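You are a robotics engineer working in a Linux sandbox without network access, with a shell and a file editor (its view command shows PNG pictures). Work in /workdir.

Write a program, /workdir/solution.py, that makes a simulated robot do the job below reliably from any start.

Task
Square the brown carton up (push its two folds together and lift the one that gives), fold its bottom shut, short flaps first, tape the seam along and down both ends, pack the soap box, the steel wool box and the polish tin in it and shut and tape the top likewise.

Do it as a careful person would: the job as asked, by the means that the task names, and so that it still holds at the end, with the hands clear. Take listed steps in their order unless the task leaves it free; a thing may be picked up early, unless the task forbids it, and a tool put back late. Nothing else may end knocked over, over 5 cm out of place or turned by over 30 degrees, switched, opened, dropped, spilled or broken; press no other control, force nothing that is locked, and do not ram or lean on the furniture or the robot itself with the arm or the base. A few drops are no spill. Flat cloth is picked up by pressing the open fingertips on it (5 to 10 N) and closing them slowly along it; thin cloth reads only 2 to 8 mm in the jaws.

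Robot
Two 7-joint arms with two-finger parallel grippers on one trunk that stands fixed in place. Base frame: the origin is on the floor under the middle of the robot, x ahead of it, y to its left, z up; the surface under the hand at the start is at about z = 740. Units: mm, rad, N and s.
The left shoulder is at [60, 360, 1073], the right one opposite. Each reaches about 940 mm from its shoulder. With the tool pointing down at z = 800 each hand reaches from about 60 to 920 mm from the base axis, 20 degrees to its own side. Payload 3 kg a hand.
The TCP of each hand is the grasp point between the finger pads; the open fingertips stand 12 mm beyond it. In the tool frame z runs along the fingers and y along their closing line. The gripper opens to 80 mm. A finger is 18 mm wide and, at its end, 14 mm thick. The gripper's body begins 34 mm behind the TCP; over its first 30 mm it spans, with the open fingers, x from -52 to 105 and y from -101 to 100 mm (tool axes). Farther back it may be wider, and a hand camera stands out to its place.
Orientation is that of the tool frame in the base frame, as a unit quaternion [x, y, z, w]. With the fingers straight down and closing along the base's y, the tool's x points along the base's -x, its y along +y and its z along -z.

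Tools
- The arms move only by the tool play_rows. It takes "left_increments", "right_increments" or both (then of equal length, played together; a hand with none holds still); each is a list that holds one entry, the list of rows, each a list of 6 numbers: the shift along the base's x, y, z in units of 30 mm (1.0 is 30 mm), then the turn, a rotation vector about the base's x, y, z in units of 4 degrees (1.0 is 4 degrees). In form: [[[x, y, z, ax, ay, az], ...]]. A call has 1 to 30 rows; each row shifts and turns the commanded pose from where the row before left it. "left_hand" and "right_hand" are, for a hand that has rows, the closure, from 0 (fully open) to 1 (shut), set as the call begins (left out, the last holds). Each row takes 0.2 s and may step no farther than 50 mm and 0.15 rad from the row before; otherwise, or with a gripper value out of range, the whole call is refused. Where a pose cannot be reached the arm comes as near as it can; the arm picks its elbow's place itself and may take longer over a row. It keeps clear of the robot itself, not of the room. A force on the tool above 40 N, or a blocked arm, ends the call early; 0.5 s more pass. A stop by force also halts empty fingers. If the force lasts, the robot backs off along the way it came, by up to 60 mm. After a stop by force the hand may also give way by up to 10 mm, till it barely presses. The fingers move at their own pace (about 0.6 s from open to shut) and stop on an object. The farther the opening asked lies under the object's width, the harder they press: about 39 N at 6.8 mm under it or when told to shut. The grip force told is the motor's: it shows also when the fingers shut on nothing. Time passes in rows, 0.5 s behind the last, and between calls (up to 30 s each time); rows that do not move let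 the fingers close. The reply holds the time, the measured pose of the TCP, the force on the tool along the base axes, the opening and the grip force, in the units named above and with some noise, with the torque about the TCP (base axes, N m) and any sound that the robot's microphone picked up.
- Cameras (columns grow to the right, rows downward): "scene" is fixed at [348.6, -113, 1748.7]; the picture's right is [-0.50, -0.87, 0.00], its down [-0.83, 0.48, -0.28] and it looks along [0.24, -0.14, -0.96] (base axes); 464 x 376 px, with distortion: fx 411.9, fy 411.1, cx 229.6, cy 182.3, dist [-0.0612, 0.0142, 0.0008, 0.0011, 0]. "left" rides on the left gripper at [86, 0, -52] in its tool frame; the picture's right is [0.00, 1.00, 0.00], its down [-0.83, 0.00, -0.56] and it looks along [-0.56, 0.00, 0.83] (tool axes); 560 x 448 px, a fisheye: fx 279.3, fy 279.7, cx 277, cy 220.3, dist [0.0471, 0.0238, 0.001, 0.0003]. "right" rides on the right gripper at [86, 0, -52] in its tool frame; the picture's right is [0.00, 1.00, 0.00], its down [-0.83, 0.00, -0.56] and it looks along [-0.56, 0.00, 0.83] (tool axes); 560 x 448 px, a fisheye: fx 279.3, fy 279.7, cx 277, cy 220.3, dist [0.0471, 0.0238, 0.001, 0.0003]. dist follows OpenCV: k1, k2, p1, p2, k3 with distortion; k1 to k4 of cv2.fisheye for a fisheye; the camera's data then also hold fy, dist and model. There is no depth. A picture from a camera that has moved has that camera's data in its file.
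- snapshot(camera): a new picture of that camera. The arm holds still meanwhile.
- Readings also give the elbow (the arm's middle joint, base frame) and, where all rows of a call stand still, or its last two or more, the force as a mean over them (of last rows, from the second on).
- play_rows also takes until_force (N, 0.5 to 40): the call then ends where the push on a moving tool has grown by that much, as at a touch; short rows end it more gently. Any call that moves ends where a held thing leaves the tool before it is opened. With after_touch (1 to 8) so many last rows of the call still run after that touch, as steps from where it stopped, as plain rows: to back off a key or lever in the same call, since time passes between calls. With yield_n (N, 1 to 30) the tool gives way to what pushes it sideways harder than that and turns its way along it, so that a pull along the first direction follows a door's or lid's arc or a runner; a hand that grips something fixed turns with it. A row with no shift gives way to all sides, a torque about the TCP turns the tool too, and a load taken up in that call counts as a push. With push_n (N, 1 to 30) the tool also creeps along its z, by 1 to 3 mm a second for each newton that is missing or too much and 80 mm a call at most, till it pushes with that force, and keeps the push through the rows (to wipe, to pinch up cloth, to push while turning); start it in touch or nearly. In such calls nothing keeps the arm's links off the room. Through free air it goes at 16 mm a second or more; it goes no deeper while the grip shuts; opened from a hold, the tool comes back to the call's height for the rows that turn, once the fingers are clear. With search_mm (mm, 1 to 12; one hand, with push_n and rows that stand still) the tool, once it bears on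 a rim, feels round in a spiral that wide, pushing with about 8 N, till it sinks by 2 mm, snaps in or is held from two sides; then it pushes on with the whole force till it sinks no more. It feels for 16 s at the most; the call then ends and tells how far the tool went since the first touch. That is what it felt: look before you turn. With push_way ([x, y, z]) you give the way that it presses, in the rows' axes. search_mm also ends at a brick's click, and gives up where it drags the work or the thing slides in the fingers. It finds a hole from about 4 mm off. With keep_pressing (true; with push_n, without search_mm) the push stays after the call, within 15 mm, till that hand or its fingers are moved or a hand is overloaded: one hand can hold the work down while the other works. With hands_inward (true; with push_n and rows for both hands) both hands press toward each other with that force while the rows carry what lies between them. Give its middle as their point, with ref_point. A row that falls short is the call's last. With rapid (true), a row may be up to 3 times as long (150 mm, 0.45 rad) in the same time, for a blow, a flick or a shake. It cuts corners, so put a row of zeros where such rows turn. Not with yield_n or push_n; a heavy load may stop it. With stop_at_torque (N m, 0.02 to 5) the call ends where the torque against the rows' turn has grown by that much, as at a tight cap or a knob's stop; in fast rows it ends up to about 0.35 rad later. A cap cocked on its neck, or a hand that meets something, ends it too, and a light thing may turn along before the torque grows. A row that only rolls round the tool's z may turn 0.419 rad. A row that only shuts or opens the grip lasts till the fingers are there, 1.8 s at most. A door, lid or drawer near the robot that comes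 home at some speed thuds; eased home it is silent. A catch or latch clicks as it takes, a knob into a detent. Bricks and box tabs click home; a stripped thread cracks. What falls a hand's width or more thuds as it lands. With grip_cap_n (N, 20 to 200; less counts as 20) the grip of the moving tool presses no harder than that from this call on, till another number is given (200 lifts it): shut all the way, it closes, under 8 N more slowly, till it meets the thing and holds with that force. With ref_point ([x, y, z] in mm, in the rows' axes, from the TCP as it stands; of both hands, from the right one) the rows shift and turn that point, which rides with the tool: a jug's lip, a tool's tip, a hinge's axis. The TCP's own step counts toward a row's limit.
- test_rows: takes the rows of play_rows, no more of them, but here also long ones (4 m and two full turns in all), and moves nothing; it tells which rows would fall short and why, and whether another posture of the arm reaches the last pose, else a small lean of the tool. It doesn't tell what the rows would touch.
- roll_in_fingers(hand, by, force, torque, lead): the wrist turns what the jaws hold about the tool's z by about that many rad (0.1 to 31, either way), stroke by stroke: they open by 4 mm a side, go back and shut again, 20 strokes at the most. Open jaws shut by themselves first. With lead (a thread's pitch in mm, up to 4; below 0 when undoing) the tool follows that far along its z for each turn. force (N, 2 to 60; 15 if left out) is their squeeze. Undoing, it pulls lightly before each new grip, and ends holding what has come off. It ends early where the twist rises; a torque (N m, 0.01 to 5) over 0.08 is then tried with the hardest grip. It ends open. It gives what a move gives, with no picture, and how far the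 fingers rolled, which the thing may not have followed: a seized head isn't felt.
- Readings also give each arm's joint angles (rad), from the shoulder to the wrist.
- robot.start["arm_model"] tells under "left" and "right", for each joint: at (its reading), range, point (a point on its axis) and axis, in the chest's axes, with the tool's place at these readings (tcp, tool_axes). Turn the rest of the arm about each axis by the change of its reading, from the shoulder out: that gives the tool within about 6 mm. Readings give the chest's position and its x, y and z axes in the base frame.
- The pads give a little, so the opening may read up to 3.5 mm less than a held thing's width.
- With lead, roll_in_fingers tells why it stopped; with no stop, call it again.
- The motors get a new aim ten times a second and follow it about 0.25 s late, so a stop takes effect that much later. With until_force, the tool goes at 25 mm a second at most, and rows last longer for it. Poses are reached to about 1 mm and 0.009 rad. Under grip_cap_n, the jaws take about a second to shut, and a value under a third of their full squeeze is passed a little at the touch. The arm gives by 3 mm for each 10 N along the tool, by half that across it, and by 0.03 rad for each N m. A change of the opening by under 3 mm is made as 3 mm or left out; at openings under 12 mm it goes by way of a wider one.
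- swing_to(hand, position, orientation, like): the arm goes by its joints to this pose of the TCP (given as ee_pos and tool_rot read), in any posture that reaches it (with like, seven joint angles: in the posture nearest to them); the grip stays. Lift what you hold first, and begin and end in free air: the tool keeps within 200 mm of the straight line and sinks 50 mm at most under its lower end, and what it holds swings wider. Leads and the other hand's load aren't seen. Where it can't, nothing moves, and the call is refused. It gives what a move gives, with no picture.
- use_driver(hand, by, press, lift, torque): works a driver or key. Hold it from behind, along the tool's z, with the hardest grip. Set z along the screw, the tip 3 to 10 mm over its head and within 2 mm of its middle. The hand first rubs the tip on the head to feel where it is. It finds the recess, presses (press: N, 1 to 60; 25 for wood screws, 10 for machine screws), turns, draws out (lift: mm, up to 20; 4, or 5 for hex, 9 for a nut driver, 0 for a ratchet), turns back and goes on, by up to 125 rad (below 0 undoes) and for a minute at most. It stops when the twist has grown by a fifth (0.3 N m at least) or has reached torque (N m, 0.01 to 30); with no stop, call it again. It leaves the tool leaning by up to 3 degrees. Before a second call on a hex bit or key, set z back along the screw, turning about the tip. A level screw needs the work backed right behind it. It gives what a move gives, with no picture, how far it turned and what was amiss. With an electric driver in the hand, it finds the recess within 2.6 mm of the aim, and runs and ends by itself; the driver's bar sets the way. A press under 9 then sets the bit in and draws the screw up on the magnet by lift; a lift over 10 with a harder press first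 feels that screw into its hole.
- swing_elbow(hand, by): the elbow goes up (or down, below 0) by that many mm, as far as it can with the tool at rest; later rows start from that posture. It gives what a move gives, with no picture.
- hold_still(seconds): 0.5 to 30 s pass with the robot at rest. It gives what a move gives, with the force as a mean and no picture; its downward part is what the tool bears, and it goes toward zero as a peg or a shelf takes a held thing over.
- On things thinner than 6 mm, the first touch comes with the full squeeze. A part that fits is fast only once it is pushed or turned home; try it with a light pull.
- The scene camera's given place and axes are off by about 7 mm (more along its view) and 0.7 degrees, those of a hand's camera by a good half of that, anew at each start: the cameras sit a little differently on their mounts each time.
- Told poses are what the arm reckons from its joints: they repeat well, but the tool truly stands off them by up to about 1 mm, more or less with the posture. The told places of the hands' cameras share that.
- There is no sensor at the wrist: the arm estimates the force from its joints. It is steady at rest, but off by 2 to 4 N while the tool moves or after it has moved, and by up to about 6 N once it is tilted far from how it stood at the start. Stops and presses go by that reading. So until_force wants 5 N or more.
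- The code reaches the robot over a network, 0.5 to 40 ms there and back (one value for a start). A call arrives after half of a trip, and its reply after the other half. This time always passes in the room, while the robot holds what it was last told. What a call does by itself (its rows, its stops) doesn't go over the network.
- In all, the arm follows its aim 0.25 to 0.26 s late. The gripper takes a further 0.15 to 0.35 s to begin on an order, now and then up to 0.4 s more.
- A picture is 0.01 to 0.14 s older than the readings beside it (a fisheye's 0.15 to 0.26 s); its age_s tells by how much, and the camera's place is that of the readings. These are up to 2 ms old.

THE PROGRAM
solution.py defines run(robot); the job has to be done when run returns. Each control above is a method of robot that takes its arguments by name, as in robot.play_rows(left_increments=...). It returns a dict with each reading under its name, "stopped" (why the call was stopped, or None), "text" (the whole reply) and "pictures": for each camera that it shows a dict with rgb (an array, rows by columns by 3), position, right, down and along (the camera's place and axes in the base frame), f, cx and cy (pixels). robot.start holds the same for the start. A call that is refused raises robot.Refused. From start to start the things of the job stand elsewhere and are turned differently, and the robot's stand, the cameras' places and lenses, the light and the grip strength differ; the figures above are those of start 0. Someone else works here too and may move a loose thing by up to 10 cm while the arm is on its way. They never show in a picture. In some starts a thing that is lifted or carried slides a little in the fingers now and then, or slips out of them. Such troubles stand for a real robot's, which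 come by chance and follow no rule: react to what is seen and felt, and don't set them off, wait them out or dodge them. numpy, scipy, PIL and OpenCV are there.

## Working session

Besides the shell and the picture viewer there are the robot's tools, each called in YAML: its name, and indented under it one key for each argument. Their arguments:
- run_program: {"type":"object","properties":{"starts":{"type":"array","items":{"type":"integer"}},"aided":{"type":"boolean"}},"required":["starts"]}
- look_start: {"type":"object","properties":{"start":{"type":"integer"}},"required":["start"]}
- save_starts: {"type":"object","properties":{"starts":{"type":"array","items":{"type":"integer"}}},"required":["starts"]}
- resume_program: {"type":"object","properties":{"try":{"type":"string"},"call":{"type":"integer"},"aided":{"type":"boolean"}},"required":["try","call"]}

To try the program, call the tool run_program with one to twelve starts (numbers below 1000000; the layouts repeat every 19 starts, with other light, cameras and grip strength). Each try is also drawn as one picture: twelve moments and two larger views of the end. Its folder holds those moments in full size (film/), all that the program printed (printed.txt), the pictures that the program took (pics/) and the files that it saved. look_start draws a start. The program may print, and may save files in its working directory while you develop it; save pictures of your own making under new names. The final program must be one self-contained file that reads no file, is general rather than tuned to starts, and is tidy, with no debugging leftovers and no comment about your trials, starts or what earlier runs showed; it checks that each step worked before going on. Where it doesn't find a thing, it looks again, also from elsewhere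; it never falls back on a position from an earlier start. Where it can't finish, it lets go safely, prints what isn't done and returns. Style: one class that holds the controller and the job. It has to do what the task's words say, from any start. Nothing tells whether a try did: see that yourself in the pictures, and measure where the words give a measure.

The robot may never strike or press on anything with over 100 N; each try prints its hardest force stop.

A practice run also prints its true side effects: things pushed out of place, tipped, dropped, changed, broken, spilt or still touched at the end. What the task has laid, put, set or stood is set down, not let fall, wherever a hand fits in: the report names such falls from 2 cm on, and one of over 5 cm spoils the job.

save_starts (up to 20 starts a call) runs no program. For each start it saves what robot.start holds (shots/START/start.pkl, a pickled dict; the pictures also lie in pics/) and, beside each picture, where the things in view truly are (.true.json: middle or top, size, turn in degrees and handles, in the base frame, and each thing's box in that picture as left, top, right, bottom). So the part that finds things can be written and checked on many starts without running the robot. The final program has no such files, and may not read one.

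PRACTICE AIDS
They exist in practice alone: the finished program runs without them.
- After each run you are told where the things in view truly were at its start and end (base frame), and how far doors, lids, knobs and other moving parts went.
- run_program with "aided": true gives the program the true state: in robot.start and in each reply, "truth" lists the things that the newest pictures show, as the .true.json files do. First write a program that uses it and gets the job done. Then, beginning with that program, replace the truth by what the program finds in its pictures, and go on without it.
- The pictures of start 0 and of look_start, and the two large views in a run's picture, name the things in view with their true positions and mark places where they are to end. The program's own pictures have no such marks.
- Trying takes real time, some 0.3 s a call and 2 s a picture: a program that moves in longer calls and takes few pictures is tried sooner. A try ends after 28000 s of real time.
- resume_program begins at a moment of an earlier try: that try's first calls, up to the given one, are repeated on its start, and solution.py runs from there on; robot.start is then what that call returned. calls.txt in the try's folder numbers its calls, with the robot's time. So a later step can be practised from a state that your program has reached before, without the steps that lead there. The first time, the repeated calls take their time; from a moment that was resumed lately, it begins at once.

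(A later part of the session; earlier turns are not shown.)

```bash
cd /workdir && sed -n '331,$p' dev/d_job.py; cat dev/y_dev.py dev/z_run.py dev/z_final.py
```

```text
            aim += 0.6 * np.array(push)
        raise Trouble('the roller did not meet the carton')

    def tape(self):
        """Rolls the tape up the far wall, along the seam and down the near wall, and cuts it there."""
        end = HALF_L + BOARD + ROLLER
        self.roll((end + 10, 30, 76), step=25)
        self.roll((end + 10, -20, 76), (end + 5, -47, 76), step=5, guard=10)
        self.carton = self.carton._replace(centre=self.at(self.feel(end, -47, 76, (-7.0, 0))[0] + 1 - end, 0, 0))
        self.roll((end - 9, -47, 76), (end - 9, -12, 76), rest=0)
        self.roll((end - 5, -2, 76), (end - 1, 6, 76), (end - 9, 17, 76), (98, 19, 76), step=4, rest=0)
        top = self.feel(98, ROLLER, 76, (0, -3.5))[1]
        self.roll((96, top - 3.5, 76), (60, top - 3.5, 72), step=5)
        self.move(self.by(left=16 * Z), self.holding(0, 54, 0, 46, -10), step=12, rest=0)
        self.move(self.holding(0, 54, 0, 46, 7), step=3)
        self.roll((-30, top - 4, 58), (-104, top - 5, 43), step=10)
        self.roll((-108, top + 4, 45), (-end - 3, top + 3, 50), (-end - 12, 2, 50), (-end - 11, -20, 45), rest=0)
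        near = self.feel(-end, -20, 42, (5.0, 0))[0]
        self.roll((near + 5, -26, 42), (near + 5, -47, 42), step=5)
        for slope in (50, 53, 56, 59):
            self.roll((near + 4, -47, slope))
            if 'snap' in self.readings['text']:
                break
        self.roll((-end - 25, -40, slope), step=10, rest=0)
        self.roll((-end - 25, 50, 70), step=25, rest=0)
        self.move(self.by(left=20 * Z), step=10, rest=0)
        self.move(self.by(left=110 * Z + 110 * self.across), rest=0)

    def tape_contrast(self, picture, along, up):
        """How much the tape's track differs there from the board on both its sides; 0 if it is hidden."""
        bands = np.array([[self.at(along, middle + across, self.rim + BOARD / 2 + up) for across in range(-8, 9)]
                          for middle in (0, -42, 42)])
        track, *sides = np.median(self.tint_at(picture, bands), 1)
        return np.linalg.norm(sides - track, axis=1).min() * self.visible(picture, bands, self.boards(self.carton._replace(skew=0))).all()

    def inspect_tape(self):
        """Looks at the seam and at both ends: the tape must show all along its way."""
        pictures = self.look()
        for side in (1, -1):
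            inward = -self.across * cos(35) - side * self.along * sin(35)
            view = placed(self.at(210 * side, 115, self.rim + 115), tool(inward * cos(80) - Z * sin(80), -inward), (86, 0, -64))
            self.move({'left': view, 'right': self.lookout('right', 330, 310)})
            pictures += self.look('left')
        for side, (along, up) in itertools.product((1, -1), ((114, -46), (114, -20), (97, 1), (65, 1), (32, 1), (5, 1))):
            if max(self.tape_contrast(picture, side * along, up) for picture in pictures) < 0.04:
                raise Trouble('the tape has a gap')

    def seal(self):
        self.fold_long_flaps()
        self.attempt(self.take_gun, hands=['right'])
        self.tape()
        self.put_back('right')
        self.stand_by(self.rim + 193)
        self.locate(flaps=SHUT)
        self.inspect_tape()
        self.stand_by(self.rim + 193)

    # ---------------------------------------------------------------- packing

    def inside(self, up, end=0):
        """The left hand in the carton. Tilted, its fingers reach toward the far (1) or near (-1) end."""
        tilt = np.interp(end, [-1, 0, 1], [-18, 0, 11])
        rot = turn(self.across, -tilt) @ tool(self.across * sin(LEAN) - Z * cos(LEAN), self.across)
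        return {'left': placed(self.at(1.33 * tilt, 21, BOARD + up), rot)}

    def look_inside(self, name):
        """How far along the carton a good lies in it, or None."""
        length, width, height = GOODS[name]
        self.move({**self.inside(225), 'right': self.lookout('right', 300, 330)}, step=30)
        cells = lattice(np.arange(-HALF_L, HALF_L), np.arange(-HALF_W, HALF_W), height + 2 * BOARD)
        tint = self.tint_at(self.look('left')[0], self.carton.centre + cells @ turn(Z, self.carton.yaw).T)
        covered = cells[self.coloured(tint, LOOKS[name][0])]
        return np.median(covered[:, 0]) if len(covered) > length * width / 5 else None

    def pack(self, name, end):
        """Sets a good on the carton's floor: in the middle (end = 0), or slid to an end by opening the fingers."""
        self.bring_to_spot()
        if self.look_inside(name) is None:
            self.pick(name, LEAN)
            up = GOODS[name][2] - 12 + np.interp(end, [-1, 0, 1], [7, 0, 4.5])
            self.move(self.by(left=150 * Z), self.inside(225), self.inside(130))
            self.move(self.inside(up + 20, end), step=5, guard=15)
            self.set_down('left', self.inside(up, end), slack=18 if end else 12)
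        if end:
            self.move(self.inside(65), self.inside(57, -end), grip={'left': 0}, step=10, twist=5)
            self.move(self.inside(24, -end), step=5, guard=15, rest=0)
            self.move(self.inside(22, end / 2), step=6, twist=4)
            self.grip('left', 35)
            self.grip('left', 76)
            self.move(self.inside(32), grip={'left': 55}, step=4)
        self.move(self.inside(225), step=30, rest=0)
        self.stand_by(self.rim + 193)
        self.locate()
        along = self.look_inside(name)
        self.stand_by(self.rim + 193)
        if along is None or along * end < 68 * abs(end):
            raise Trouble(f'the {name} is not in its place in the carton')

    # ---------------------------------------------------------------- the job

    def back_off(self, hands):
        """Brings these hands clear; what they hold goes back to where they took it."""
        for hand in hands:
            if hand in self.held and self.width(hand) < 15:
                del self.held[hand]
        with suppress(Trouble):
            self.move(rest=5, grip={hand: self.width(hand) + 20 for hand in hands if hand not in self.held})
        with suppress(Trouble):
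            self.move(self.by(**{hand: 25 * Z - 10 * self.aim[hand][1][:, 2] for hand in hands}), step=8, rest=0)
        with suppress(Trouble):
            self.move(self.by(**{hand: max(0, TABLE + 330 - self.aim[hand][0][2]) * Z for hand in hands}), step=20)
        for hand in hands:
            if hand in self.held:
                with suppress(Trouble):
                    self.move(self.by(**{hand: 120 * Z}), step=20)
                    self.put_back(hand)
        with suppress(Trouble):
            self.stand_by(370, [hand for hand in hands if hand not in self.held], aside=140 if self.carton and len(hands) > 1 else 310)

    def attempt(self, step, *arguments, hands=HANDS):
        """Does a step. After a trouble it brings the hands clear, looks at the carton and tries again."""
        for tried in range(1, TRIES + 1):
            try:
                return step(*arguments)
            except Trouble:
                self.back_off(hands)
                if tried == TRIES:
                    raise
                if self.carton and hands is HANDS:
                    with suppress(Trouble):
                        self.locate()

    def steps(self):
        return [('looking over the table', self.survey),
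                *[(f'moving the {name} out of the way', self.put_aside, name) for name in GOODS],
                ('sliding the carton to a free place', self.slide_flat),
                ('squaring the carton up', self.square_up),
                ('standing it bottom up', self.stand_bottom_up),
                ('folding the short bottom flaps', self.fold_short_flaps),
                ('shutting and taping the bottom', self.seal),
                ('turning the carton upright', self.turn_upright),
                ('opening its top wide', self.spread_long_flaps),
                *[(f'packing the {name}', self.pack, name, end) for name, end in zip(GOODS, (-1, 1, 0))],
                ('folding the short top flaps', self.fold_short_flaps),
                ('shutting and taping the top', self.seal)]

    def run(self):
        steps = self.steps()
        for done, (_, *step) in enumerate(steps):
            try:
                self.attempt(*step)
            except Trouble as trouble:
                print(f'Stopped: {trouble}. Not done:', ', '.join(title for title, *_ in steps[done:]) + '.')
                return
        print('The carton is packed and taped.')


# ======================================================================== development harness
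import pickle, os, time, traceback
np.set_printoptions(precision=1, suppress=True, linewidth=250)


class Tap:
    """wraps the robot: numbers and records every call"""
    def __init__(s, robot, n=0):
        s._r = robot; s.start = robot.start; s.Refused = robot.Refused; s.n = n; s.tag = ''; s.rec = []; s.T = {}; s.o = dict(robot.start); s.take(robot.start); s.owner = None
    def take(s, o):
        s.o.update(o)
        for t in o.get('truth') or []: s.T[t['name']] = t
    def __getattr__(s, name):
        f = getattr(s._r, name)
        def g(**k):
            s.n += 1
            try: o = f(**k)
            except s.Refused as e:
                log('   REFUSED@%d' % s.n, name, e); raise
            s.take(o)
            s.rec.append((s.n, s.tag, name, k, {a: b for a, b in o.items() if a != 'pictures'}))
            if name == 'snapshot':
                c = k['camera']; pickle.dump(o, open('snap_%03d_%s.pkl' % (s.n, c), 'wb'))
            elif name != 'test_rows': s.state(o)
            return o
        return g
    def state(s, o):
        T = {t['name']: t for t in o.get('truth') or []}; c = T.get('brown carton')
        t = '%s @%d ' % (s.tag[:9], s.n)
        for h in HANDS:
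            q = np.array(o[h + '_joint angles']); lim = np.array(LIM); m = np.minimum(q - lim[:, 0], lim[:, 1] - q)
            t += '%s F%s w%.0f%s ' % (h[0].upper(), str(np.round(o[h + '_force']).astype(int).tolist()).replace(' ', ''), o[h + '_width'], ' j%d:%.2f' % (m.argmin() + 1, m.min()) if m.min() < 0.2 else '')
        if c: t += '| %s y%.0f t%s ' % (str([int(v) for v in c['centre']]).replace(' ', ''), c.get('yaw'), c.get('tilt'))
        g = lambda *ns: ','.join('%d' % T['brown carton ' + n]['now'] if 'brown carton ' + n in T else '?' for n in ns)
        t += 'B' + g(*[a + ' bottom flap' for a in ('back', 'front', 'left', 'right')]) + ' T' + g(*[a + ' top flap' for a in ('back', 'front', 'left', 'right')]) + ' W' + g('left wall')
        log(t)
        for l in o['text'].split('\n'):
            if not l.startswith(('left_', 'right_', 'chest', 't:', 'left joints', 'right joints', 'stops so', 'head pan')): log('   note:', l[:300])
LIM = [[-2.86234, 2.86234], [-1.72788, 1.72788], [-2.86234, 2.86234], [0.10472, 3.03687], [-2.86234, 2.86234], [-0.57596, 3.12414], [-3.64774, 2.07694]]


def log(*a):
    with open('log.txt', 'a') as f: print(*a, file=f)


def true_state(T):
    try:
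        f, b = (np.array(T[n]['centre'], float) for n in ('brown carton', 'brown carton back wall'))
        return (f + b) / 2, T['brown carton']['yaw'] if abs(f[2] - b[2]) > 5 else bearing(f - b) + 90
    except KeyError: return np.zeros(3), 0


class Dev(Packer):
    def find(s, name, hand):
        Packer.find(s, name, hand); c, y = s.places[name]; T = s.robot.T; o = ''
        t = T.get({'tape roll': 'red tape gun', 'gun handle': 'red tape gun', 'flat carton': 'brown carton'}.get(name, name))
        if t:
            off = {'tape roll': (38, 7.5, 0), 'gun handle': (-88.5, -16.5, 0), 'flat carton': (75, 0, 0)}.get(name, (0, 0, 0))
            o = 'err %s %.1f' % ((c - t['centre'] - turn(Z, t['yaw']) @ off)[:2], wrap(y - t['yaw'], 180) * ('tin' not in name and 'roll' not in name))
        log('   found', name, c[:2], '%.0f' % y, o)
    def measure(s, pictures, expected):
        k, m = Packer.measure(s, pictures, expected); o = ''
        if 'brown carton back wall' in s.robot.T:
            c, y = true_state(s.robot.T); o = 'err %s %.1f' % ((k.centre - c)[:2], wrap(k.yaw - y, 180))
        log('   measured', k.stance, k.centre[:2], 'y%.1f s%.1f' % (k.yaw, k.skew), np.round(k.flaps), 'm%.2f' % m, o); return k, m
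    def calibrate(s):
        Packer.calibrate(s); log('   mounts', s.mounts['left'], s.mounts['right'], s.carton.skew.round(1), (s.carton.centre - true_state(s.robot.T)[0])[:2] if s.robot.T else '')
    def survey(s):
        Packer.survey(s); log('   spot', s.spot, 'missing', set(LOOKS) - set(s.places), 'aside', *[v[:2] for v in s.aside.values()])
    def look_inside(s, name):
        a = Packer.look_inside(s, name); log('   inside', name, a and round(a)); return a
    def handle_in_fingers(s):
        m = Packer.handle_in_fingers(s); b = getattr(s, 'hm', m); s.hm = m; log('   handle', m.sum(), 'changed %.3f' % ((m ^ b).sum() / m.sum()), 'end row', np.nonzero(m.sum(1) > 20)[0].max()); return m
    def tape_contrast(s, p, a, u):
        v = Packer.tape_contrast(s, p, a, u); s.tc[a, u] = max(v, s.tc.get((a, u), 0)); return v
    def inspect_tape(s):
        s.tc = {}
        try: Packer.inspect_tape(s)
        finally: log('   contrast', *['%.0f' % (100 * v) for v in s.tc.values()])
    def back_off(s, hands):
        import sys; log('TROUBLE', sys.exc_info()[1]); s.robot.snapshot(camera='scene'); Packer.back_off(s, hands)


def drive(robot, cls, resume=None, first=0, last=99):
    states = {}; tap = Tap(robot); p = cls(tap)
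    if resume:
        states = pickle.load(open('/workdir/runs/%s_start%s/states.pkl' % (resume, os.getcwd().split('start')[-1].split('_')[0]), 'rb'))
        tap.n, saved, T = states[first]; p.__dict__.update(saved); p.carton = p.carton and Carton(*p.carton); tap.T = {**T, **tap.T}
    try:
        for i, (_, f, *a) in enumerate(p.steps()):
            if i < first: continue
            states[i] = pickle.loads(pickle.dumps((tap.n, {k: v and tuple(v) if k == 'carton' else v for k, v in p.__dict__.items() if k not in ('robot', 'readings')}, tap.T)))
            log('== step %d %s %s after call %d t=%.0f' % (i, f.__name__, a, tap.n, tap.o['t']))
            if i > last: break
            tap.tag = f.__name__
            p.attempt(f, *a)
        else: log('== step 99 DONE t=%.0f' % tap.o['t'])
    except Exception as e:
        log('FAILED', traceback.format_exc()[-900:] if not isinstance(e, Trouble) else e)
    pickle.dump(states, open('states.pkl', 'wb')); pickle.dump(tap.rec, open('rec.pkl', 'wb'))
    return p


RESUME = dict(resume=None, first=0, last=99)
TRIES = 2


def run(robot):
    drive(robot, Dev, **RESUME)


def run(robot):
    Packer(robot).run()
```

```bash
cd /workdir && cat pk.py rol.py ev.py; ./ll 038 "== step|TROUBLE|FAILED|DONE" 110; python3 ev.py 038
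```

```text
import pickle,numpy as np,sys
from scipy.spatial.transform import Rotation as Rot
np.set_printoptions(precision=0,suppress=True,linewidth=200)
rec=pickle.load(open('runs/%s_start%s/rec.pkl'%(sys.argv[1],sys.argv[2]),'rb')); T=pickle.load(open("runs/025_start9/states.pkl","rb"))[11][2]
for n,tag,name,k,o in rec:
    T.update({t['name']:t for t in o.get('truth') or []})
    if tag=='pack' and name=='play_rows':
        c=T['brown carton']; y=np.radians((c['yaw']+90)%180-90); a=np.array([np.cos(y),np.sin(y),0]); F=np.array([a,np.cross([0,0,1],a),[0,0,1]])
        P=np.mean([T['brown carton'+w]['centre'] for w in('',' back wall',' left wall',' right wall')],0); P[2]=743.5
        R=Rot.from_quat(o['left_tool_rot']).as_matrix(); p=F@(o['left_ee_pos']+R@[0,0,12]-P)
        if abs(p[1])<80 and p[2]<100: print(n,p,'F',F@o['left_force'],'w%.0f'%o['left_width'],*['%s%s'%(g[:4],F@(T[g]['centre']-P)) for g in('polish tin','soap box','steel wool box') if abs((F@(T[g]['centre']-P))[1])<90])
import pickle,numpy as np,sys
from scipy.spatial.transform import Rotation as Rot
np.set_printoptions(precision=1,suppress=True,linewidth=200)
rec=pickle.load(open('runs/%s_start%s/rec.pkl'%(sys.argv[1],sys.argv[2]),'rb')); T=pickle.load(open("runs/025_start9/states.pkl","rb"))[11][2]
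for n,tag,name,k,o in rec:
    T.update({t['name']:t for t in o.get('truth') or []})
    if tag=='seal' and o.get('right_width',80)<30 and name=='play_rows' and (len(sys.argv)<4 or int(sys.argv[3])<=n<=int(sys.argv[4])):
        c=T['brown carton']; y=np.radians((c['yaw']+90)%180-90); a=np.array([np.cos(y),np.sin(y),0]); F=np.array([a,np.cross([0,0,1],a),[0,0,1]])
        P=np.mean([T['brown carton'+w]['centre'] for w in('',' back wall',' left wall',' right wall')],0); P[2]+=52.25
        R=Rot.from_quat(o['right_tool_rot']).as_matrix(); p=o['right_ee_pos']+R@[-179.5,-33.5,1]
        print(n,F@(p-P),'a%.1f'%np.degrees(np.arctan2(R[2,0],-R[:,0]@a)),'F',F@o['right_force'],'M%.2f'%(F[1]@o['right_moment']),o['right_width'],P,[l[7:] for l in o['text'].split('\n') if l.startswith('heard')] or '')
import pickle,glob,numpy as np,sys
for f in sorted(glob.glob('runs/%s*/rec.pkl'%(sys.argv[1] if len(sys.argv)>1 else ''))):
    rec=pickle.load(open(f,'rb')); T={}; out=[]; prev=None
    for n,tag,name,k,o in rec:
        if 'left the tool' in str(o.get('stopped')): out.append('SLIP@%d t%.0f %s %s z%.0f'%(n,o['t'],tag,str(o['stopped'])[:28],o['left_ee_pos'][2]))
        for t in o.get('truth') or []:
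            if t['name'] in('soap box','steel wool box','polish tin','red tape gun','brown carton') and 'left_ee_pos' in o:
                c=np.array(t['centre']); b=T.get(t['name'])
                if b is not None and np.linalg.norm(c-b)>15 and abs(c[2]-b[2])<2 and c[2]<771 and c[2] not in(763,764) and not(tag=='slide_flat' and 'carton' in t['name']) and min(o['left_gripper_force'],99)<5:
                    out.append('MOVE@%d t%.0f %s %s by %s, tcp %s'%(n,o['t'],tag,t['name'],(c-b)[:2],np.round(o['left_ee_pos']-b)))
                T[t['name']]=c
    if rec and rec[0][0]==1: print(f[5:-8],out)
## 26
== step 0 survey [] after call 0 t=0
== step 1 put_aside ['soap box'] after call 9 t=6
== step 2 put_aside ['steel wool box'] after call 21 t=30
TROUBLE stopped in row 14 (left hand): the force on the tool changed by as much as was asked; the commanded po
== step 3 put_aside ['polish tin'] after call 46 t=74
== step 4 slide_flat [] after call 58 t=95
== step 5 square_up [] after call 84 t=129
== step 6 stand_bottom_up [] after call 101 t=180
== step 7 fold_short_flaps [] after call 112 t=201
== step 8 seal [] after call 136 t=256
== step 9 turn_upright [] after call 192 t=378
== step 10 spread_long_flaps [] after call 214 t=422
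== step 11 pack ['soap box', -1] after call 224 t=444
== step 12 pack ['steel wool box', 1] after call 254 t=498
TROUBLE stopped in row 7 (left hand): the force on the tool changed by as much as was asked; the commanded pos
TROUBLE stopped in row 7 (left hand): the force on the tool changed by as much as was asked; the commanded pos
FAILED stopped in row 7 (left hand): the force on the tool changed by as much as was asked; the commanded pose
## 3
== step 0 survey [] after call 0 t=0
== step 1 put_aside ['soap box'] after call 9 t=6
== step 2 put_aside ['steel wool box'] after call 21 t=30
== step 3 put_aside ['polish tin'] after call 33 t=53
== step 4 slide_flat [] after call 45 t=73
== step 5 square_up [] after call 71 t=105
== step 6 stand_bottom_up [] after call 88 t=156
== step 7 fold_short_flaps [] after call 99 t=178
== step 8 seal [] after call 123 t=235
== step 9 turn_upright [] after call 179 t=356
== step 10 spread_long_flaps [] after call 201 t=400
== step 11 pack ['soap box', -1] after call 211 t=422
TROUBLE stopped in row 9 (left hand): the held thing left the tool; the commanded pose is now the measured one
TROUBLE stopped in row 5 (left hand): the held thing left the tool; the commanded pose is now the measured one
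FAILED stopped in row 5 (left hand): the held thing left the tool; the commanded pose is now the measured one
## 30
== step 0 survey [] after call 0 t=0
== step 1 put_aside ['soap box'] after call 9 t=6
TROUBLE stopped in row 4 (left hand): the held thing left the tool; the commanded pose is now the measured one
== step 2 put_aside ['steel wool box'] after call 40 t=61
== step 3 put_aside ['polish tin'] after call 52 t=80
== step 4 slide_flat [] after call 64 t=100
== step 5 square_up [] after call 90 t=131
== step 6 stand_bottom_up [] after call 107 t=180
== step 7 fold_short_flaps [] after call 118 t=202
== step 8 seal [] after call 142 t=257
== step 9 turn_upright [] after call 198 t=375
== step 10 spread_long_flaps [] after call 220 t=419
== step 11 pack ['soap box', -1] after call 230 t=442
== step 12 pack ['steel wool box', 1] after call 260 t=493
TROUBLE stopped in row 7 (left hand): the force on the tool changed by as much as was asked; the commanded pos
TROUBLE stopped in row 7 (left hand): the force on the tool changed by as much as was asked; the commanded pos
FAILED stopped in row 7 (left hand): the force on the tool changed by as much as was asked; the commanded pose
## 37
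== step 0 survey [] after call 0 t=0
== step 1 put_aside ['soap box'] after call 9 t=6
== step 2 put_aside ['steel wool box'] after call 21 t=30
TROUBLE the steel wool box is not in the fingers
== step 3 put_aside ['polish tin'] after call 47 t=76
== step 4 slide_flat [] after call 59 t=97
== step 5 square_up [] after call 85 t=132
== step 6 stand_bottom_up [] after call 102 t=185
== step 7 fold_short_flaps [] after call 113 t=208
== step 8 seal [] after call 137 t=264
TROUBLE the tape has a gap
TROUBLE the tape has a gap
FAILED the tape has a gap
038_start26 ['MOVE@25 t39 put_aside steel wool box by [-59. -34.], tcp [-1.  5. 33.]']
038_start3 ['SLIP@220 t438 pack stopped in row 9 (left hand) z991', 'SLIP@240 t466 pack stopped in row 5 (left hand) z999']
038_start30 ['SLIP@15 t18 put_aside stopped in row 4 (left hand) z852']
038_start37 ['MOVE@24 t35 put_aside steel wool box by [ 94. -31.], tcp [-1.  1. 83.]']
```

```bash
cd /workdir && python3 pk.py 038 30; ./lg 038 30 11 12 | head -90
```

```text
240 [-24.  19.  49.] F [ 0.  5. -2.] w50 soap[-24.   9.  46.]
241 [-25.  19.  29.] F [-0.  3. -2.] w50 soap[-25.   9.  26.]
242 [-25.  19.  29.] F [ 1.  3. -0.] w68 soap[-29.  10.  20.]
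243 [-25.  18.  69.] F [ 3.  2. -2.] w68 soap[-29.  10.  20.]
244 [13. 18. 58.] F [-1.  4.  1.] w0 soap[-29.  10.  20.]
245 [14. 19. 25.] F [-1.  3.  4.] w0 soap[-29.  10.  20.]
246 [-1. 20. 23.] F [ 3.  1. -0.] w0 soap[-39.  10.  20.]
247 [-0. 20. 23.] F [ 2.  1. -0.] w35 soap[-58.   9.  20.]
248 [-0. 20. 23.] F [ 3.  1. -0.] w76 soap[-77.   8.  20.]
249 [ 9. 20. 33.] F [-1.  2. -2.] w55 soap[-78.   7.  20.]
270 [15. 21. 52.] F [-2.  2. -1.] w52 soap[-78.   8.  20.] stee[16. 10. 48.]
271 [16. 21. 32.] F [-1.  3.  0.] w52 soap[-78.   8.  20.] stee[17. 10. 28.]
272 [16. 21. 32.] F [-1.  3.  1.] w70 soap[-78.   8.  20.] stee[19.  9. 22.]
273 [15. 21. 72.] F [-1.  1. -2.] w70 soap[-78.   8.  20.] stee[19.  9. 22.]
274 [-23.  20.  57.] F [ 1.  3. -1.] w0 soap[-78.   8.  20.] stee[19.  9. 22.]
275 [-26.  20.  33.] F [1. 1. 1.] w0 soap[-78.   8.  20.] stee[19.  9. 22.]
277 [-29.  19.  35.] F [-3.  2.  8.] w19 soap[-77.   8.  20.] stee[26.  9. 22.]
278 [-25.  16.  66.] F [-1.  3. -3.] w20 soap[-77.   8.  20.] stee[27.  9. 22.]
287 [-24.  21.  57.] F [ 1.  3. -3.] w0 soap[-77.   8.  20.] stee[27.  9. 22.]
288 [-23.  20.  30.] F [0. 3. 0.] w0 soap[-77.   8.  20.] stee[26.  9. 22.]
290 [-29.  20.  33.] F [-3.  3. 11.] w19 soap[-77.   8.  20.] stee[30.  8. 22.]
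291 [-26.  18.  63.] F [ 1.  3. -2.] w20 soap[-77.   8.  20.] stee[30.  8. 24.]
== step 11 pack ['soap box', -1] after call 230 t=442
@231 L-2,3,-2 w80 R1,2,1 w80 [560,85,792] y12 t90 B90,90,89,89 T-40,-40,0,0 W89
 inside soap box None
 found soap box [554.5 422.2] 0 err [0.5 0.2] -1
@238 L-2,3,-4 w50
@242 [561,85,792]
@246 [550,82,792]
@247 [549,82,792]
@249 [551,82,792]
@250 [552,82,792]
 measured upright [568. 6.8] y12.1 s-0.1 [-1. 1. -40. -40.] m1.58 err [-0. -0.2] 0.1
 inside soap box -77
== step 12 pack ['steel wool box', 1] after call 260 t=493
 inside steel wool box None
 found steel wool box [678.8 422. ] 0 err [-1.2 0. ] 1
@275 [554,82,792]
 note: stopped in row 7 (left hand): the force on the tool changed by as much as was asked; the commanded pose now lies on the row's line, as far along as the tool got
TROUBLE stopped in row 7 (left hand): the force on the tool changed by as much as was asked; the commanded pose now lies on the row's line, as far along as the tool got
@277 L-3,1,8 w19 [557,83,792] T-40,-40,-1,0
@278 L-1,3,-3 w20
 measured upright [573.3 7.6] y12 s-0.2 [-1. -1. -40. -40.] m1.52 err [0.3 -0.4] -0
 inside steel wool box 30
 note: stopped in row 7 (left hand): the force on the tool changed by as much as was asked; the commanded pose now lies on the row's line, as far along as the tool got
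TROUBLE stopped in row 7 (left hand): the force on the tool changed by as much as was asked; the commanded pose now lies on the row's line, as far along as the tool got
@290 L-4,2,11 w19 [562,83,792]
@291 L0,3,-2 w20
FAILED stopped in row 7 (left hand): the force on the tool changed by as much as was asked; the commanded pose now lies on the row's line, as far along as the tool got
```

```bash
cd /workdir; ls runs | tr '\n' ' '; ls old
```

```text
002_start0 003_start0 004_start9 005_start9 006_start9 007_start9 008_start9 009_start9 010_start9 011_start9 012_start9 013_start9 014_start0 014_start11 014_start12 014_start17 014_start18 014_start7 015_start9 016_start9 017_start9 018_start9 019_start0 020_start11 020_start18 020_start7 020_start9 021_start9 022_start9 023_start9 024_start9 025_start9 026_start9 027_start9 028_start9 029_start9 030_start9 031_start0 031_start11 031_start18 031_start7 032_start11 032_start18 032_start3 032_start7 033_start11 033_start18 033_start3 033_start7 034_start11 034_start18 034_start3 034_start7 035_start11 035_start18 035_start3 035_start7 036_start18 037_start22 037_start26 037_start30 037_start37 038_start26 038_start3 038_start30 038_start37 a_head.py
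b_motion.py
c_see.py
d_job.py
e1.py
e2.py
lib0.py
y_dev.py
z_run.py
```

```bash
cd /workdir && python3 pk.py 038 26; for r in $(ls runs | grep ^037); do echo $r; python3 pk.py 037 ${r##*start}; done 2>&1 | head -70
```

```text
234 [-24.  19.  49.] F [-0.  1. -0.] w50 soap[-25.   8.  48.]
235 [-24.  20.  29.] F [ 0. -0.  0.] w50 soap[-25.   9.  26.]
236 [-24.  20.  29.] F [0. 0. 1.] w68 soap[-28.  10.  20.]
237 [-25.  20.  69.] F [-0.  1.  0.] w68 soap[-28.  10.  20.]
238 [14. 19. 57.] F [1. 0. 0.] w0 soap[-28.  10.  20.]
239 [15. 19. 25.] F [2. 2. 4.] w0 soap[-28.  10.  20.]
240 [ 0. 19. 22.] F [ 1. -0.  1.] w0 soap[-39.   9.  20.]
241 [ 0. 19. 22.] F [ 1. -0.  1.] w35 soap[-58.   8.  20.]
242 [ 0. 19. 22.] F [ 1. -0.  1.] w76 soap[-78.   7.  20.]
243 [10. 19. 32.] F [ 0.  1. -1.] w56 soap[-78.   8.  20.]
264 [15. 19. 52.] F [-0.  1. -1.] w52 soap[-78.   8.  20.] stee[15.  8. 48.]
265 [15. 19. 32.] F [ 1. -0. -1.] w52 soap[-78.   8.  20.] stee[16.  8. 28.]
266 [15. 19. 32.] F [ 1. -1. -0.] w70 soap[-78.   8.  20.] stee[17.  9. 22.]
267 [15. 19. 72.] F [-0. -1. -0.] w70 soap[-78.   8.  20.] stee[17.  9. 22.]
268 [-24.  19.  57.] F [ 2.  0. -1.] w0 soap[-78.   8.  20.] stee[17.  9. 22.]
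269 [-26.  18.  33.] F [0. 0. 2.] w0 soap[-78.   8.  20.] stee[18.  8. 22.]
271 [-28.  18.  36.] F [-1.  1.  7.] w19 soap[-78.   8.  20.] stee[27.  7. 22.]
272 [-25.  15.  66.] F [ 2.  1. -0.] w20 soap[-78.   8.  20.] stee[27.  7. 22.]
281 [-25.  20.  57.] F [ 0.  2. -0.] w0 soap[-78.   8.  20.] stee[27.  7. 22.]
282 [-23.  19.  30.] F [1. 2. 2.] w0 soap[-78.   8.  20.] stee[27.  6. 22.]
284 [-28.  19.  33.] F [-1.  1. 10.] w19 soap[-78.   7.  20.] stee[30.  7. 22.]
285 [-26.  16.  63.] F [ 1.  1. -1.] w20 soap[-78.   7.  20.] stee[30.  6. 24.]
037_start22
037_start26
221 [-12.  20.  81.] F [1. 0. 0.] w50 soap[-13.   9.  80.]
222 [-23.  20.  48.] F [ 2.  1. -2.] w50 soap[-23.  10.  46.]
223 [-23.  21.  28.] F [-0.  1. -0.] w50 soap[-23.   9.  26.]
224 [-23.  21.  28.] F [0. 0. 1.] w68 soap[-26.  10.  20.]
225 [-23.  21.  68.] F [ 0.  0. -0.] w68 soap[-26.  10.  20.]
226 [15. 20. 56.] F [ 1.  1. -1.] w0 soap[-26.  10.  20.]
227 [16. 20. 26.] F [1. 1. 1.] w0 soap[-26.  10.  20.]
228 [ 9. 19. 23.] F [ 1. -1.  0.] w0 soap[-31.  10.  20.]
229 [10. 19. 25.] F [ 1. -0.  2.] w35 soap[-49.  10.  22.]
230 [10. 19. 25.] F [ 2.  1. -3.] w70 soap[-67.  11.  20.]
231 [10. 19. 29.] F [ 0.  0. -1.] w70 soap[-67.  10.  20.]
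245 [14. 19. 57.] F [ 0. -0.  1.] w0 soap[-67.  10.  20.]
246 [15. 19. 27.] F [ 1. -0.  0.] w0 soap[-67.  10.  20.]
247 [-3. 20. 24.] F [ 0. -0.  1.] w0 soap[-67.  10.  20.]
248 [-3. 20. 24.] F [ 0. -0.  1.] w35 soap[-67.  10.  20.]
249 [-2. 20. 24.] F [ 0. -0.  1.] w70 soap[-79.  10.  20.]
250 [ 1. 19. 30.] F [ 1.  1. -1.] w70 soap[-79.  10.  20.]
267 [ 8. 20. 81.] F [ 1. -1. -1.] w52 soap[-79.  10.  20.] stee[ 8.  8. 76.]
268 [15. 20. 53.] F [ 2.  1. -0.] w52 soap[-79.  10.  20.] stee[16.  8. 48.]
269 [15. 20. 33.] F [1. 0. 1.] w52 soap[-79.  10.  20.] stee[15.  9. 28.]
270 [15. 20. 33.] F [1. 0. 1.] w70 soap[-79.  10.  20.] stee[17.  9. 22.]
271 [15. 20. 73.] F [ 2.  1. -1.] w70 soap[-79.  10.  20.] stee[17.  9. 22.]
272 [-24.  19.  58.] F [1. 1. 1.] w0 soap[-79.  10.  20.] stee[17.  9. 22.]
273 [-26.  19.  33.] F [ 1. -1.  1.] w0 soap[-78.  11.  20.] stee[18.  9. 22.]
275 [-28.  18.  36.] F [-1.  1.  7.] w19 soap[-79.  10.  20.] stee[26.  8. 22.]
276 [-25.  15.  66.] F [ 1.  0. -2.] w20 soap[-79.  10.  20.] stee[26.  9. 22.]
290 [-24.  19.  57.] F [0. 0. 0.] w0 soap[-79.  10.  20.] stee[26.  9. 22.]
291 [-22.  18.  30.] F [1. 2. 8.] w0 soap[-79.  10.  20.] stee[27.  9. 24.]
292 [-0. 20. 24.] F [ 1.  2. -1.] w0 soap[-78.  11.  20.] stee[46. 10. 24.]
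293 [-0. 20. 24.] F [ 1.  2. -1.] w35 soap[-78.  11.  20.] stee[63. 10. 24.]
294 [-2. 20. 24.] F [0. 2. 0.] w70 soap[-79.  11.  20.] stee[78. 14. 24.]
295 [-6. 20. 30.] F [2. 0. 0.] w70 soap[-81.  11.  20.] stee[78. 14. 24.]
037_start30
220 [-13.  20.  81.] F [-0.  1. -3.] w50 soap[-13.  11.  78.]
221 [-23.  20.  48.] F [-0.  4. -0.] w50 soap[-23.  10.  46.]
222 [-23.  19.  28.] F [-1.  3. -4.] w50 soap[-24.   9.  26.]
223 [-24.  19.  28.] F [-1.  3. -2.] w68 soap[-27.  11.  20.]
224 [-23.  20.  68.] F [-1.  1. -2.] w68 soap[-27.  11.  20.]
225 [15. 20. 56.] F [-0.  2. -0.] w0 soap[-27.  11.  20.]
226 [15. 20. 26.] F [-1.  2. -0.] w0 soap[-27.  11.  20.]
227 [ 6. 20. 23.] F [ 2.  1. -0.] w0 soap[-34.  10.  20.]
228 [10. 20. 25.] F [0. 3. 1.] w35 soap[-48.  11.  20.]
229 [10. 19. 25.] F [-1.  2.  4.] w70 soap[-65.  10.  20.]
230 [ 9. 20. 29.] F [-2.  2. -2.] w70 soap[-65.  10.  20.]
247 [ 8. 21. 81.] F [-1.  1. -2.] w52 soap[-65.   9.  20.] stee[ 9. 10. 76.]
248 [14. 21. 53.] F [-0.  1. -0.] w52 soap[-65.   9.  20.] stee[15. 10. 48.]
249 [14. 21. 32.] F [ 0.  1. -1.] w52 soap[-65.   9.  20.] stee[15. 10. 28.]
250 [14. 20. 32.] F [-0.  1. -1.] w70 soap[-65.   9.  20.] stee[17. 10. 22.]
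251 [14. 21. 72.] F [ 2.  1. -2.] w70 soap[-65.   9.  20.] stee[17. 10. 22.]
252 [-24.  20.  57.] F [ 2.  4. -1.] w0 soap[-65.   9.  20.] stee[17. 10. 22.]
253 [-26.  21.  33.] F [-3.  3.  1.] w0 soap[-65.  10.  20.] stee[18. 10. 22.]
255 [-28.  19.  35.] F [-1.  1.  7.] w19 soap[-78.   9.  20.] stee[27. 10. 22.]
256 [-25.  17.  65.] F [-2.  4. -1.] w20 soap[-78.   9.  20.] stee[27. 10. 22.]
265 [-23.  21.  58.] F [-0.  2. -1.] w0 soap[-78.   9.  20.] stee[27. 10. 22.]
266 [-22.  20.  30.] F [-1.  2.  5.] w0 soap[-78.   9.  20.] stee[27. 10. 22.]
267 [-2. 21. 25.] F [-0.  2. -2.] w0 soap[-78.   9.  20.] stee[43. 10. 24.]
268 [-2. 21. 25.] F [-0.  2. -2.] w35 soap[-78.   9.  20.] stee[61. 11. 24.]
269 [-2. 21. 25.] F [ 0.  1. -0.] w70 soap[-78.   9.  20.] stee[79. 12. 24.]
270 [-6. 21. 30.] F [-1.  1. -1.] w70 soap[-80.   9.  20.] stee[79. 12. 24.]
037_start37
```

```bash
cd /workdir && grep -n "pack" old/d_job.py | head; ./lg 037 26 13 15 | head -70; ./lg 031 0 15 18 | grep -E "==|T[0-9]" | head -20
```

```text
56:    def pack(self, name, end):
314:                (self.pack, 'polish tin', 1), (self.pack, 'soap box', -1), (self.pack, 'steel wool box', 0),
== step 15 pack ['polish tin', 1, 33, 42] after call 168 t=351
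== step 16 pack ['soap box', -1, 25, 21] after call 189 t=388
== step 17 pack ['steel wool box', 0, 25, 21] after call 210 t=424
== step 18 fold_short_flaps [102.75, 146] after call 226 t=449
```

```bash
cd /workdir && ./lg 031 0 18 19 | head -20; python3 pk.py 031 0; python3 pk.py 031 11 | head -12; tail -5 runs/037_start26/log.txt | cut -c1-200; grep -n "def pack" -A32 old/d_job.py | tail -40
```

```text
== step 18 fold_short_flaps [102.75, 146] after call 226 t=449
 located: off [0. 0. 0.] 0
@229 L0,2,0 w80 R0,0,-1 w80 [495,81,792] y12 t90 T-41,-41,-1,0 W90
@230 L-8,1,3 w80 R7,3,4 w80 B90,90,89,89 T-41,-41,138,140
@231 T-41,-41,138,141
@233 L1,1,-1 w80 R0,0,-1 w80 T-41,-41,83,85
== step 19 fold_long_flaps [102.75, -46] after call 236 t=478
 located: off [0. 0. 0.] 0
@240 L-1,-2,11 w80 R1,4,14 w80 [495,82,792] T90,90,90,90
@242 L-1,4,0 w80 [495,81,792] T90,50,90,90
@243 T90,81,90,90
@244 L0,2,16 w80 T90,90,90,90
@245 R2,0,2 w80
177 [24. 43. 54.] F [ 2. -0.  1.] w54 poli[25. 43. 50.]
178 [24. 43. 28.] F [ 0.  0. -0.] w54 poli[25. 43. 26.]
179 [24. 43. 28.] F [0. 0. 1.] w74 poli[27. 44. 18.]
180 [24. 43. 64.] F [ 1.  0. -1.] w74 poli[27. 44. 18.]
181 [-12.  42.  58.] F [ 3. -0.  1.] w0 poli[27. 44. 18.]
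182 [ 4. 42. 25.] F [0. 1. 0.] w0 poli[45. 44. 20.]
183 [ 4. 42. 25.] F [0. 1. 0.] w32 poli[63. 45. 20.]
184 [ 4. 42. 25.] F [0. 1. 0.] w64 poli[78. 46. 20.]
185 [ 0. 42. 31.] F [ 0.  0. -1.] w64 poli[78. 46. 20.]
198 [-24.  21.  54.] F [ 2. -0. -1.] w50 poli[78. 46. 20.] soap[-25.  21.  52.]
199 [-24.  22.  30.] F [-1. -1. -0.] w50 poli[78. 46. 20.] soap[-25.  22.  28.]
200 [-24.  22.  30.] F [-1. -0.  1.] w68 poli[78. 46. 20.] soap[-28.  22.  20.]
201 [-24.  22.  65.] F [ 1.  0. -1.] w68 poli[78. 46. 20.] soap[-28.  22.  20.]
202 [13. 22. 58.] F [ 1. -1.  0.] w0 poli[78. 46. 20.] soap[-28.  22.  20.]
203 [ 5. 22. 25.] F [ 2. -1.  1.] w0 poli[78. 46. 20.] soap[-34.  22.  20.]
204 [ 6. 22. 25.] F [ 2. -1.  2.] w32 poli[78. 46. 20.] soap[-50.  22.  20.]
205 [ 6. 22. 25.] F [-0. -2.  2.] w64 poli[78. 46. 20.] soap[-66.  21.  20.]
206 [ 9. 24. 30.] F [ 0. -1. -0.] w64 poli[79. 47. 20.] soap[-66.  21.  20.]
219 [ 0. 22. 54.] F [2. 0. 1.] w52 poli[78. 47. 20.] soap[-66.  21.  20.] stee[ 1. 22. 48.]
220 [ 0. 22. 29.] F [ 1.  0. -0.] w52 poli[78. 47. 20.] soap[-66.  21.  20.] stee[ 1. 22. 24.]
221 [ 0. 22. 29.] F [1. 0. 0.] w62 poli[78. 47. 20.] soap[-71.  21.  20.] stee[ 1. 22. 20.]
222 [ 0. 22. 64.] F [ 2. -1. -3.] w62 poli[78. 47. 20.] soap[-71.  21.  20.] stee[ 1. 22. 20.]
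177 [25. 42. 53.] F [-1.  1.  0.] w54 poli[26. 45. 50.]
178 [26. 40. 33.] F [-1. -0. -0.] w54 poli[28. 42. 30.]
179 [27. 41. 34.] F [-0. -0.  0.] w74 poli[29. 43. 20.]
180 [24. 43. 63.] F [ 0. -0. -0.] w74 poli[29. 43. 18.]
181 [-13.  44.  58.] F [ 1.  1. -0.] w0 poli[29. 43. 18.]
182 [ 4. 43. 25.] F [-0. -0.  2.] w0 poli[46. 43. 20.]
183 [ 4. 43. 25.] F [-0.  0.  2.] w32 poli[64. 42. 20.]
184 [ 4. 43. 25.] F [-0. -0.  2.] w64 poli[79. 44. 20.]
185 [ 0. 44. 30.] F [-1. -0. -1.] w64 poli[79. 44. 20.]
198 [-23.  21.  54.] F [1. 1. 0.] w50 poli[79. 44. 20.] soap[-23.  21.  52.]
199 [-23.  21.  30.] F [-0.  0. -0.] w50 poli[79. 44. 20.] soap[-24.  21.  28.]
200 [-23.  21.  30.] F [-0.  1.  1.] w68 poli[79. 44. 20.] soap[-26.  22.  20.]
pack @301 L F[2,0,-1] w80 R F[0,1,0] w80 | [511,84,792] y14 t90 B90,90,89,89 T-40,-40,-1,0 W89
pack @302 L F[1,0,-1] w80 R F[1,1,0] w80 | [511,84,792] y14 t90 B90,90,89,89 T-40,-40,-1,0 W89
pack @303 L F[1,0,-1] w80 R F[2,1,0] w80 | [511,84,792] y14 t90 B90,90,89,89 T-40,-40,-1,0 W89
pack @304 L F[1,0,-1] w80 R F[2,1,0] w80 | [511,84,792] y14 t90 B90,90,89,89 T-40,-40,-1,0 W89
FAILED the steel wool box is not in its place in the carton
56:    def pack(self, name, end):
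57-        """Sets a good on the carton's floor: in the middle (end = 0), or slid to an end (1 or -1)."""
58-        _, width, height = GOODS[name]
59-        self.pick(name, LEAN)
60-        up = height - 12 + (0, 4.5, 7)[end]
61-        self.move(self.by(left=150 * Z, right=-200 * Y), {'left': self.inside(225)}, rest=0)
62-        self.move({'left': self.inside(120)}, {'left': self.inside(up + 25, end)}, step=15, rest=0)
63-        self.move({'left': self.inside(up, end)}, step=8)
64-        self.grip(left=width + (18 if end else 10))
65-        self.move(self.by(left=35 * Z), step=12)
66-        if end:
67-            self.move({'left': self.inside(65)}, {'left': self.inside(57, -end)}, grip={'left': 0}, step=10, twist=5)
68-            self.move({'left': self.inside(27, -end)}, {'left': self.inside(24, 0, 4 * end)}, step=6, twist=4)
69-            self.grip(left=32)
70-            self.grip(left=64)
71-            self.move({'left': self.inside(30)}, rest=0)
72-        self.move({'left': self.inside(225)}, step=25, rest=0)
73-        self.stand_by(296)
74-
75-    # ---------------------------------------------------------------- setting the carton up
76-
77-    def at_fold(self, hand, along, up, lean, across=0):
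78-        """A pose with both fingertips against a fold of the flat carton, leaning outward."""
79-        inward = self.along if hand == 'left' else -self.along
80-        rot = tool(inward * sin(lean) - Z * cos(lean), -inward)
81-        return placed(self.at(along, across, up), rot, (-9, 0, TIP))
82-
83-    def slide_flat(self):
84-        """Presses on the flat carton with both hands and slides it to where there is room."""
85-        def press(up):
86-            return {'left': placed(self.at(-60, 0, 8 + up), tool(-Z, -self.along)),
87-                    'right': placed(self.at(190, 0, 12.5 + up), tool(-Z, self.along))}
88-        self.move(press(130), press(12), grip={'left': 70, 'right': 70}, rest=0)
```

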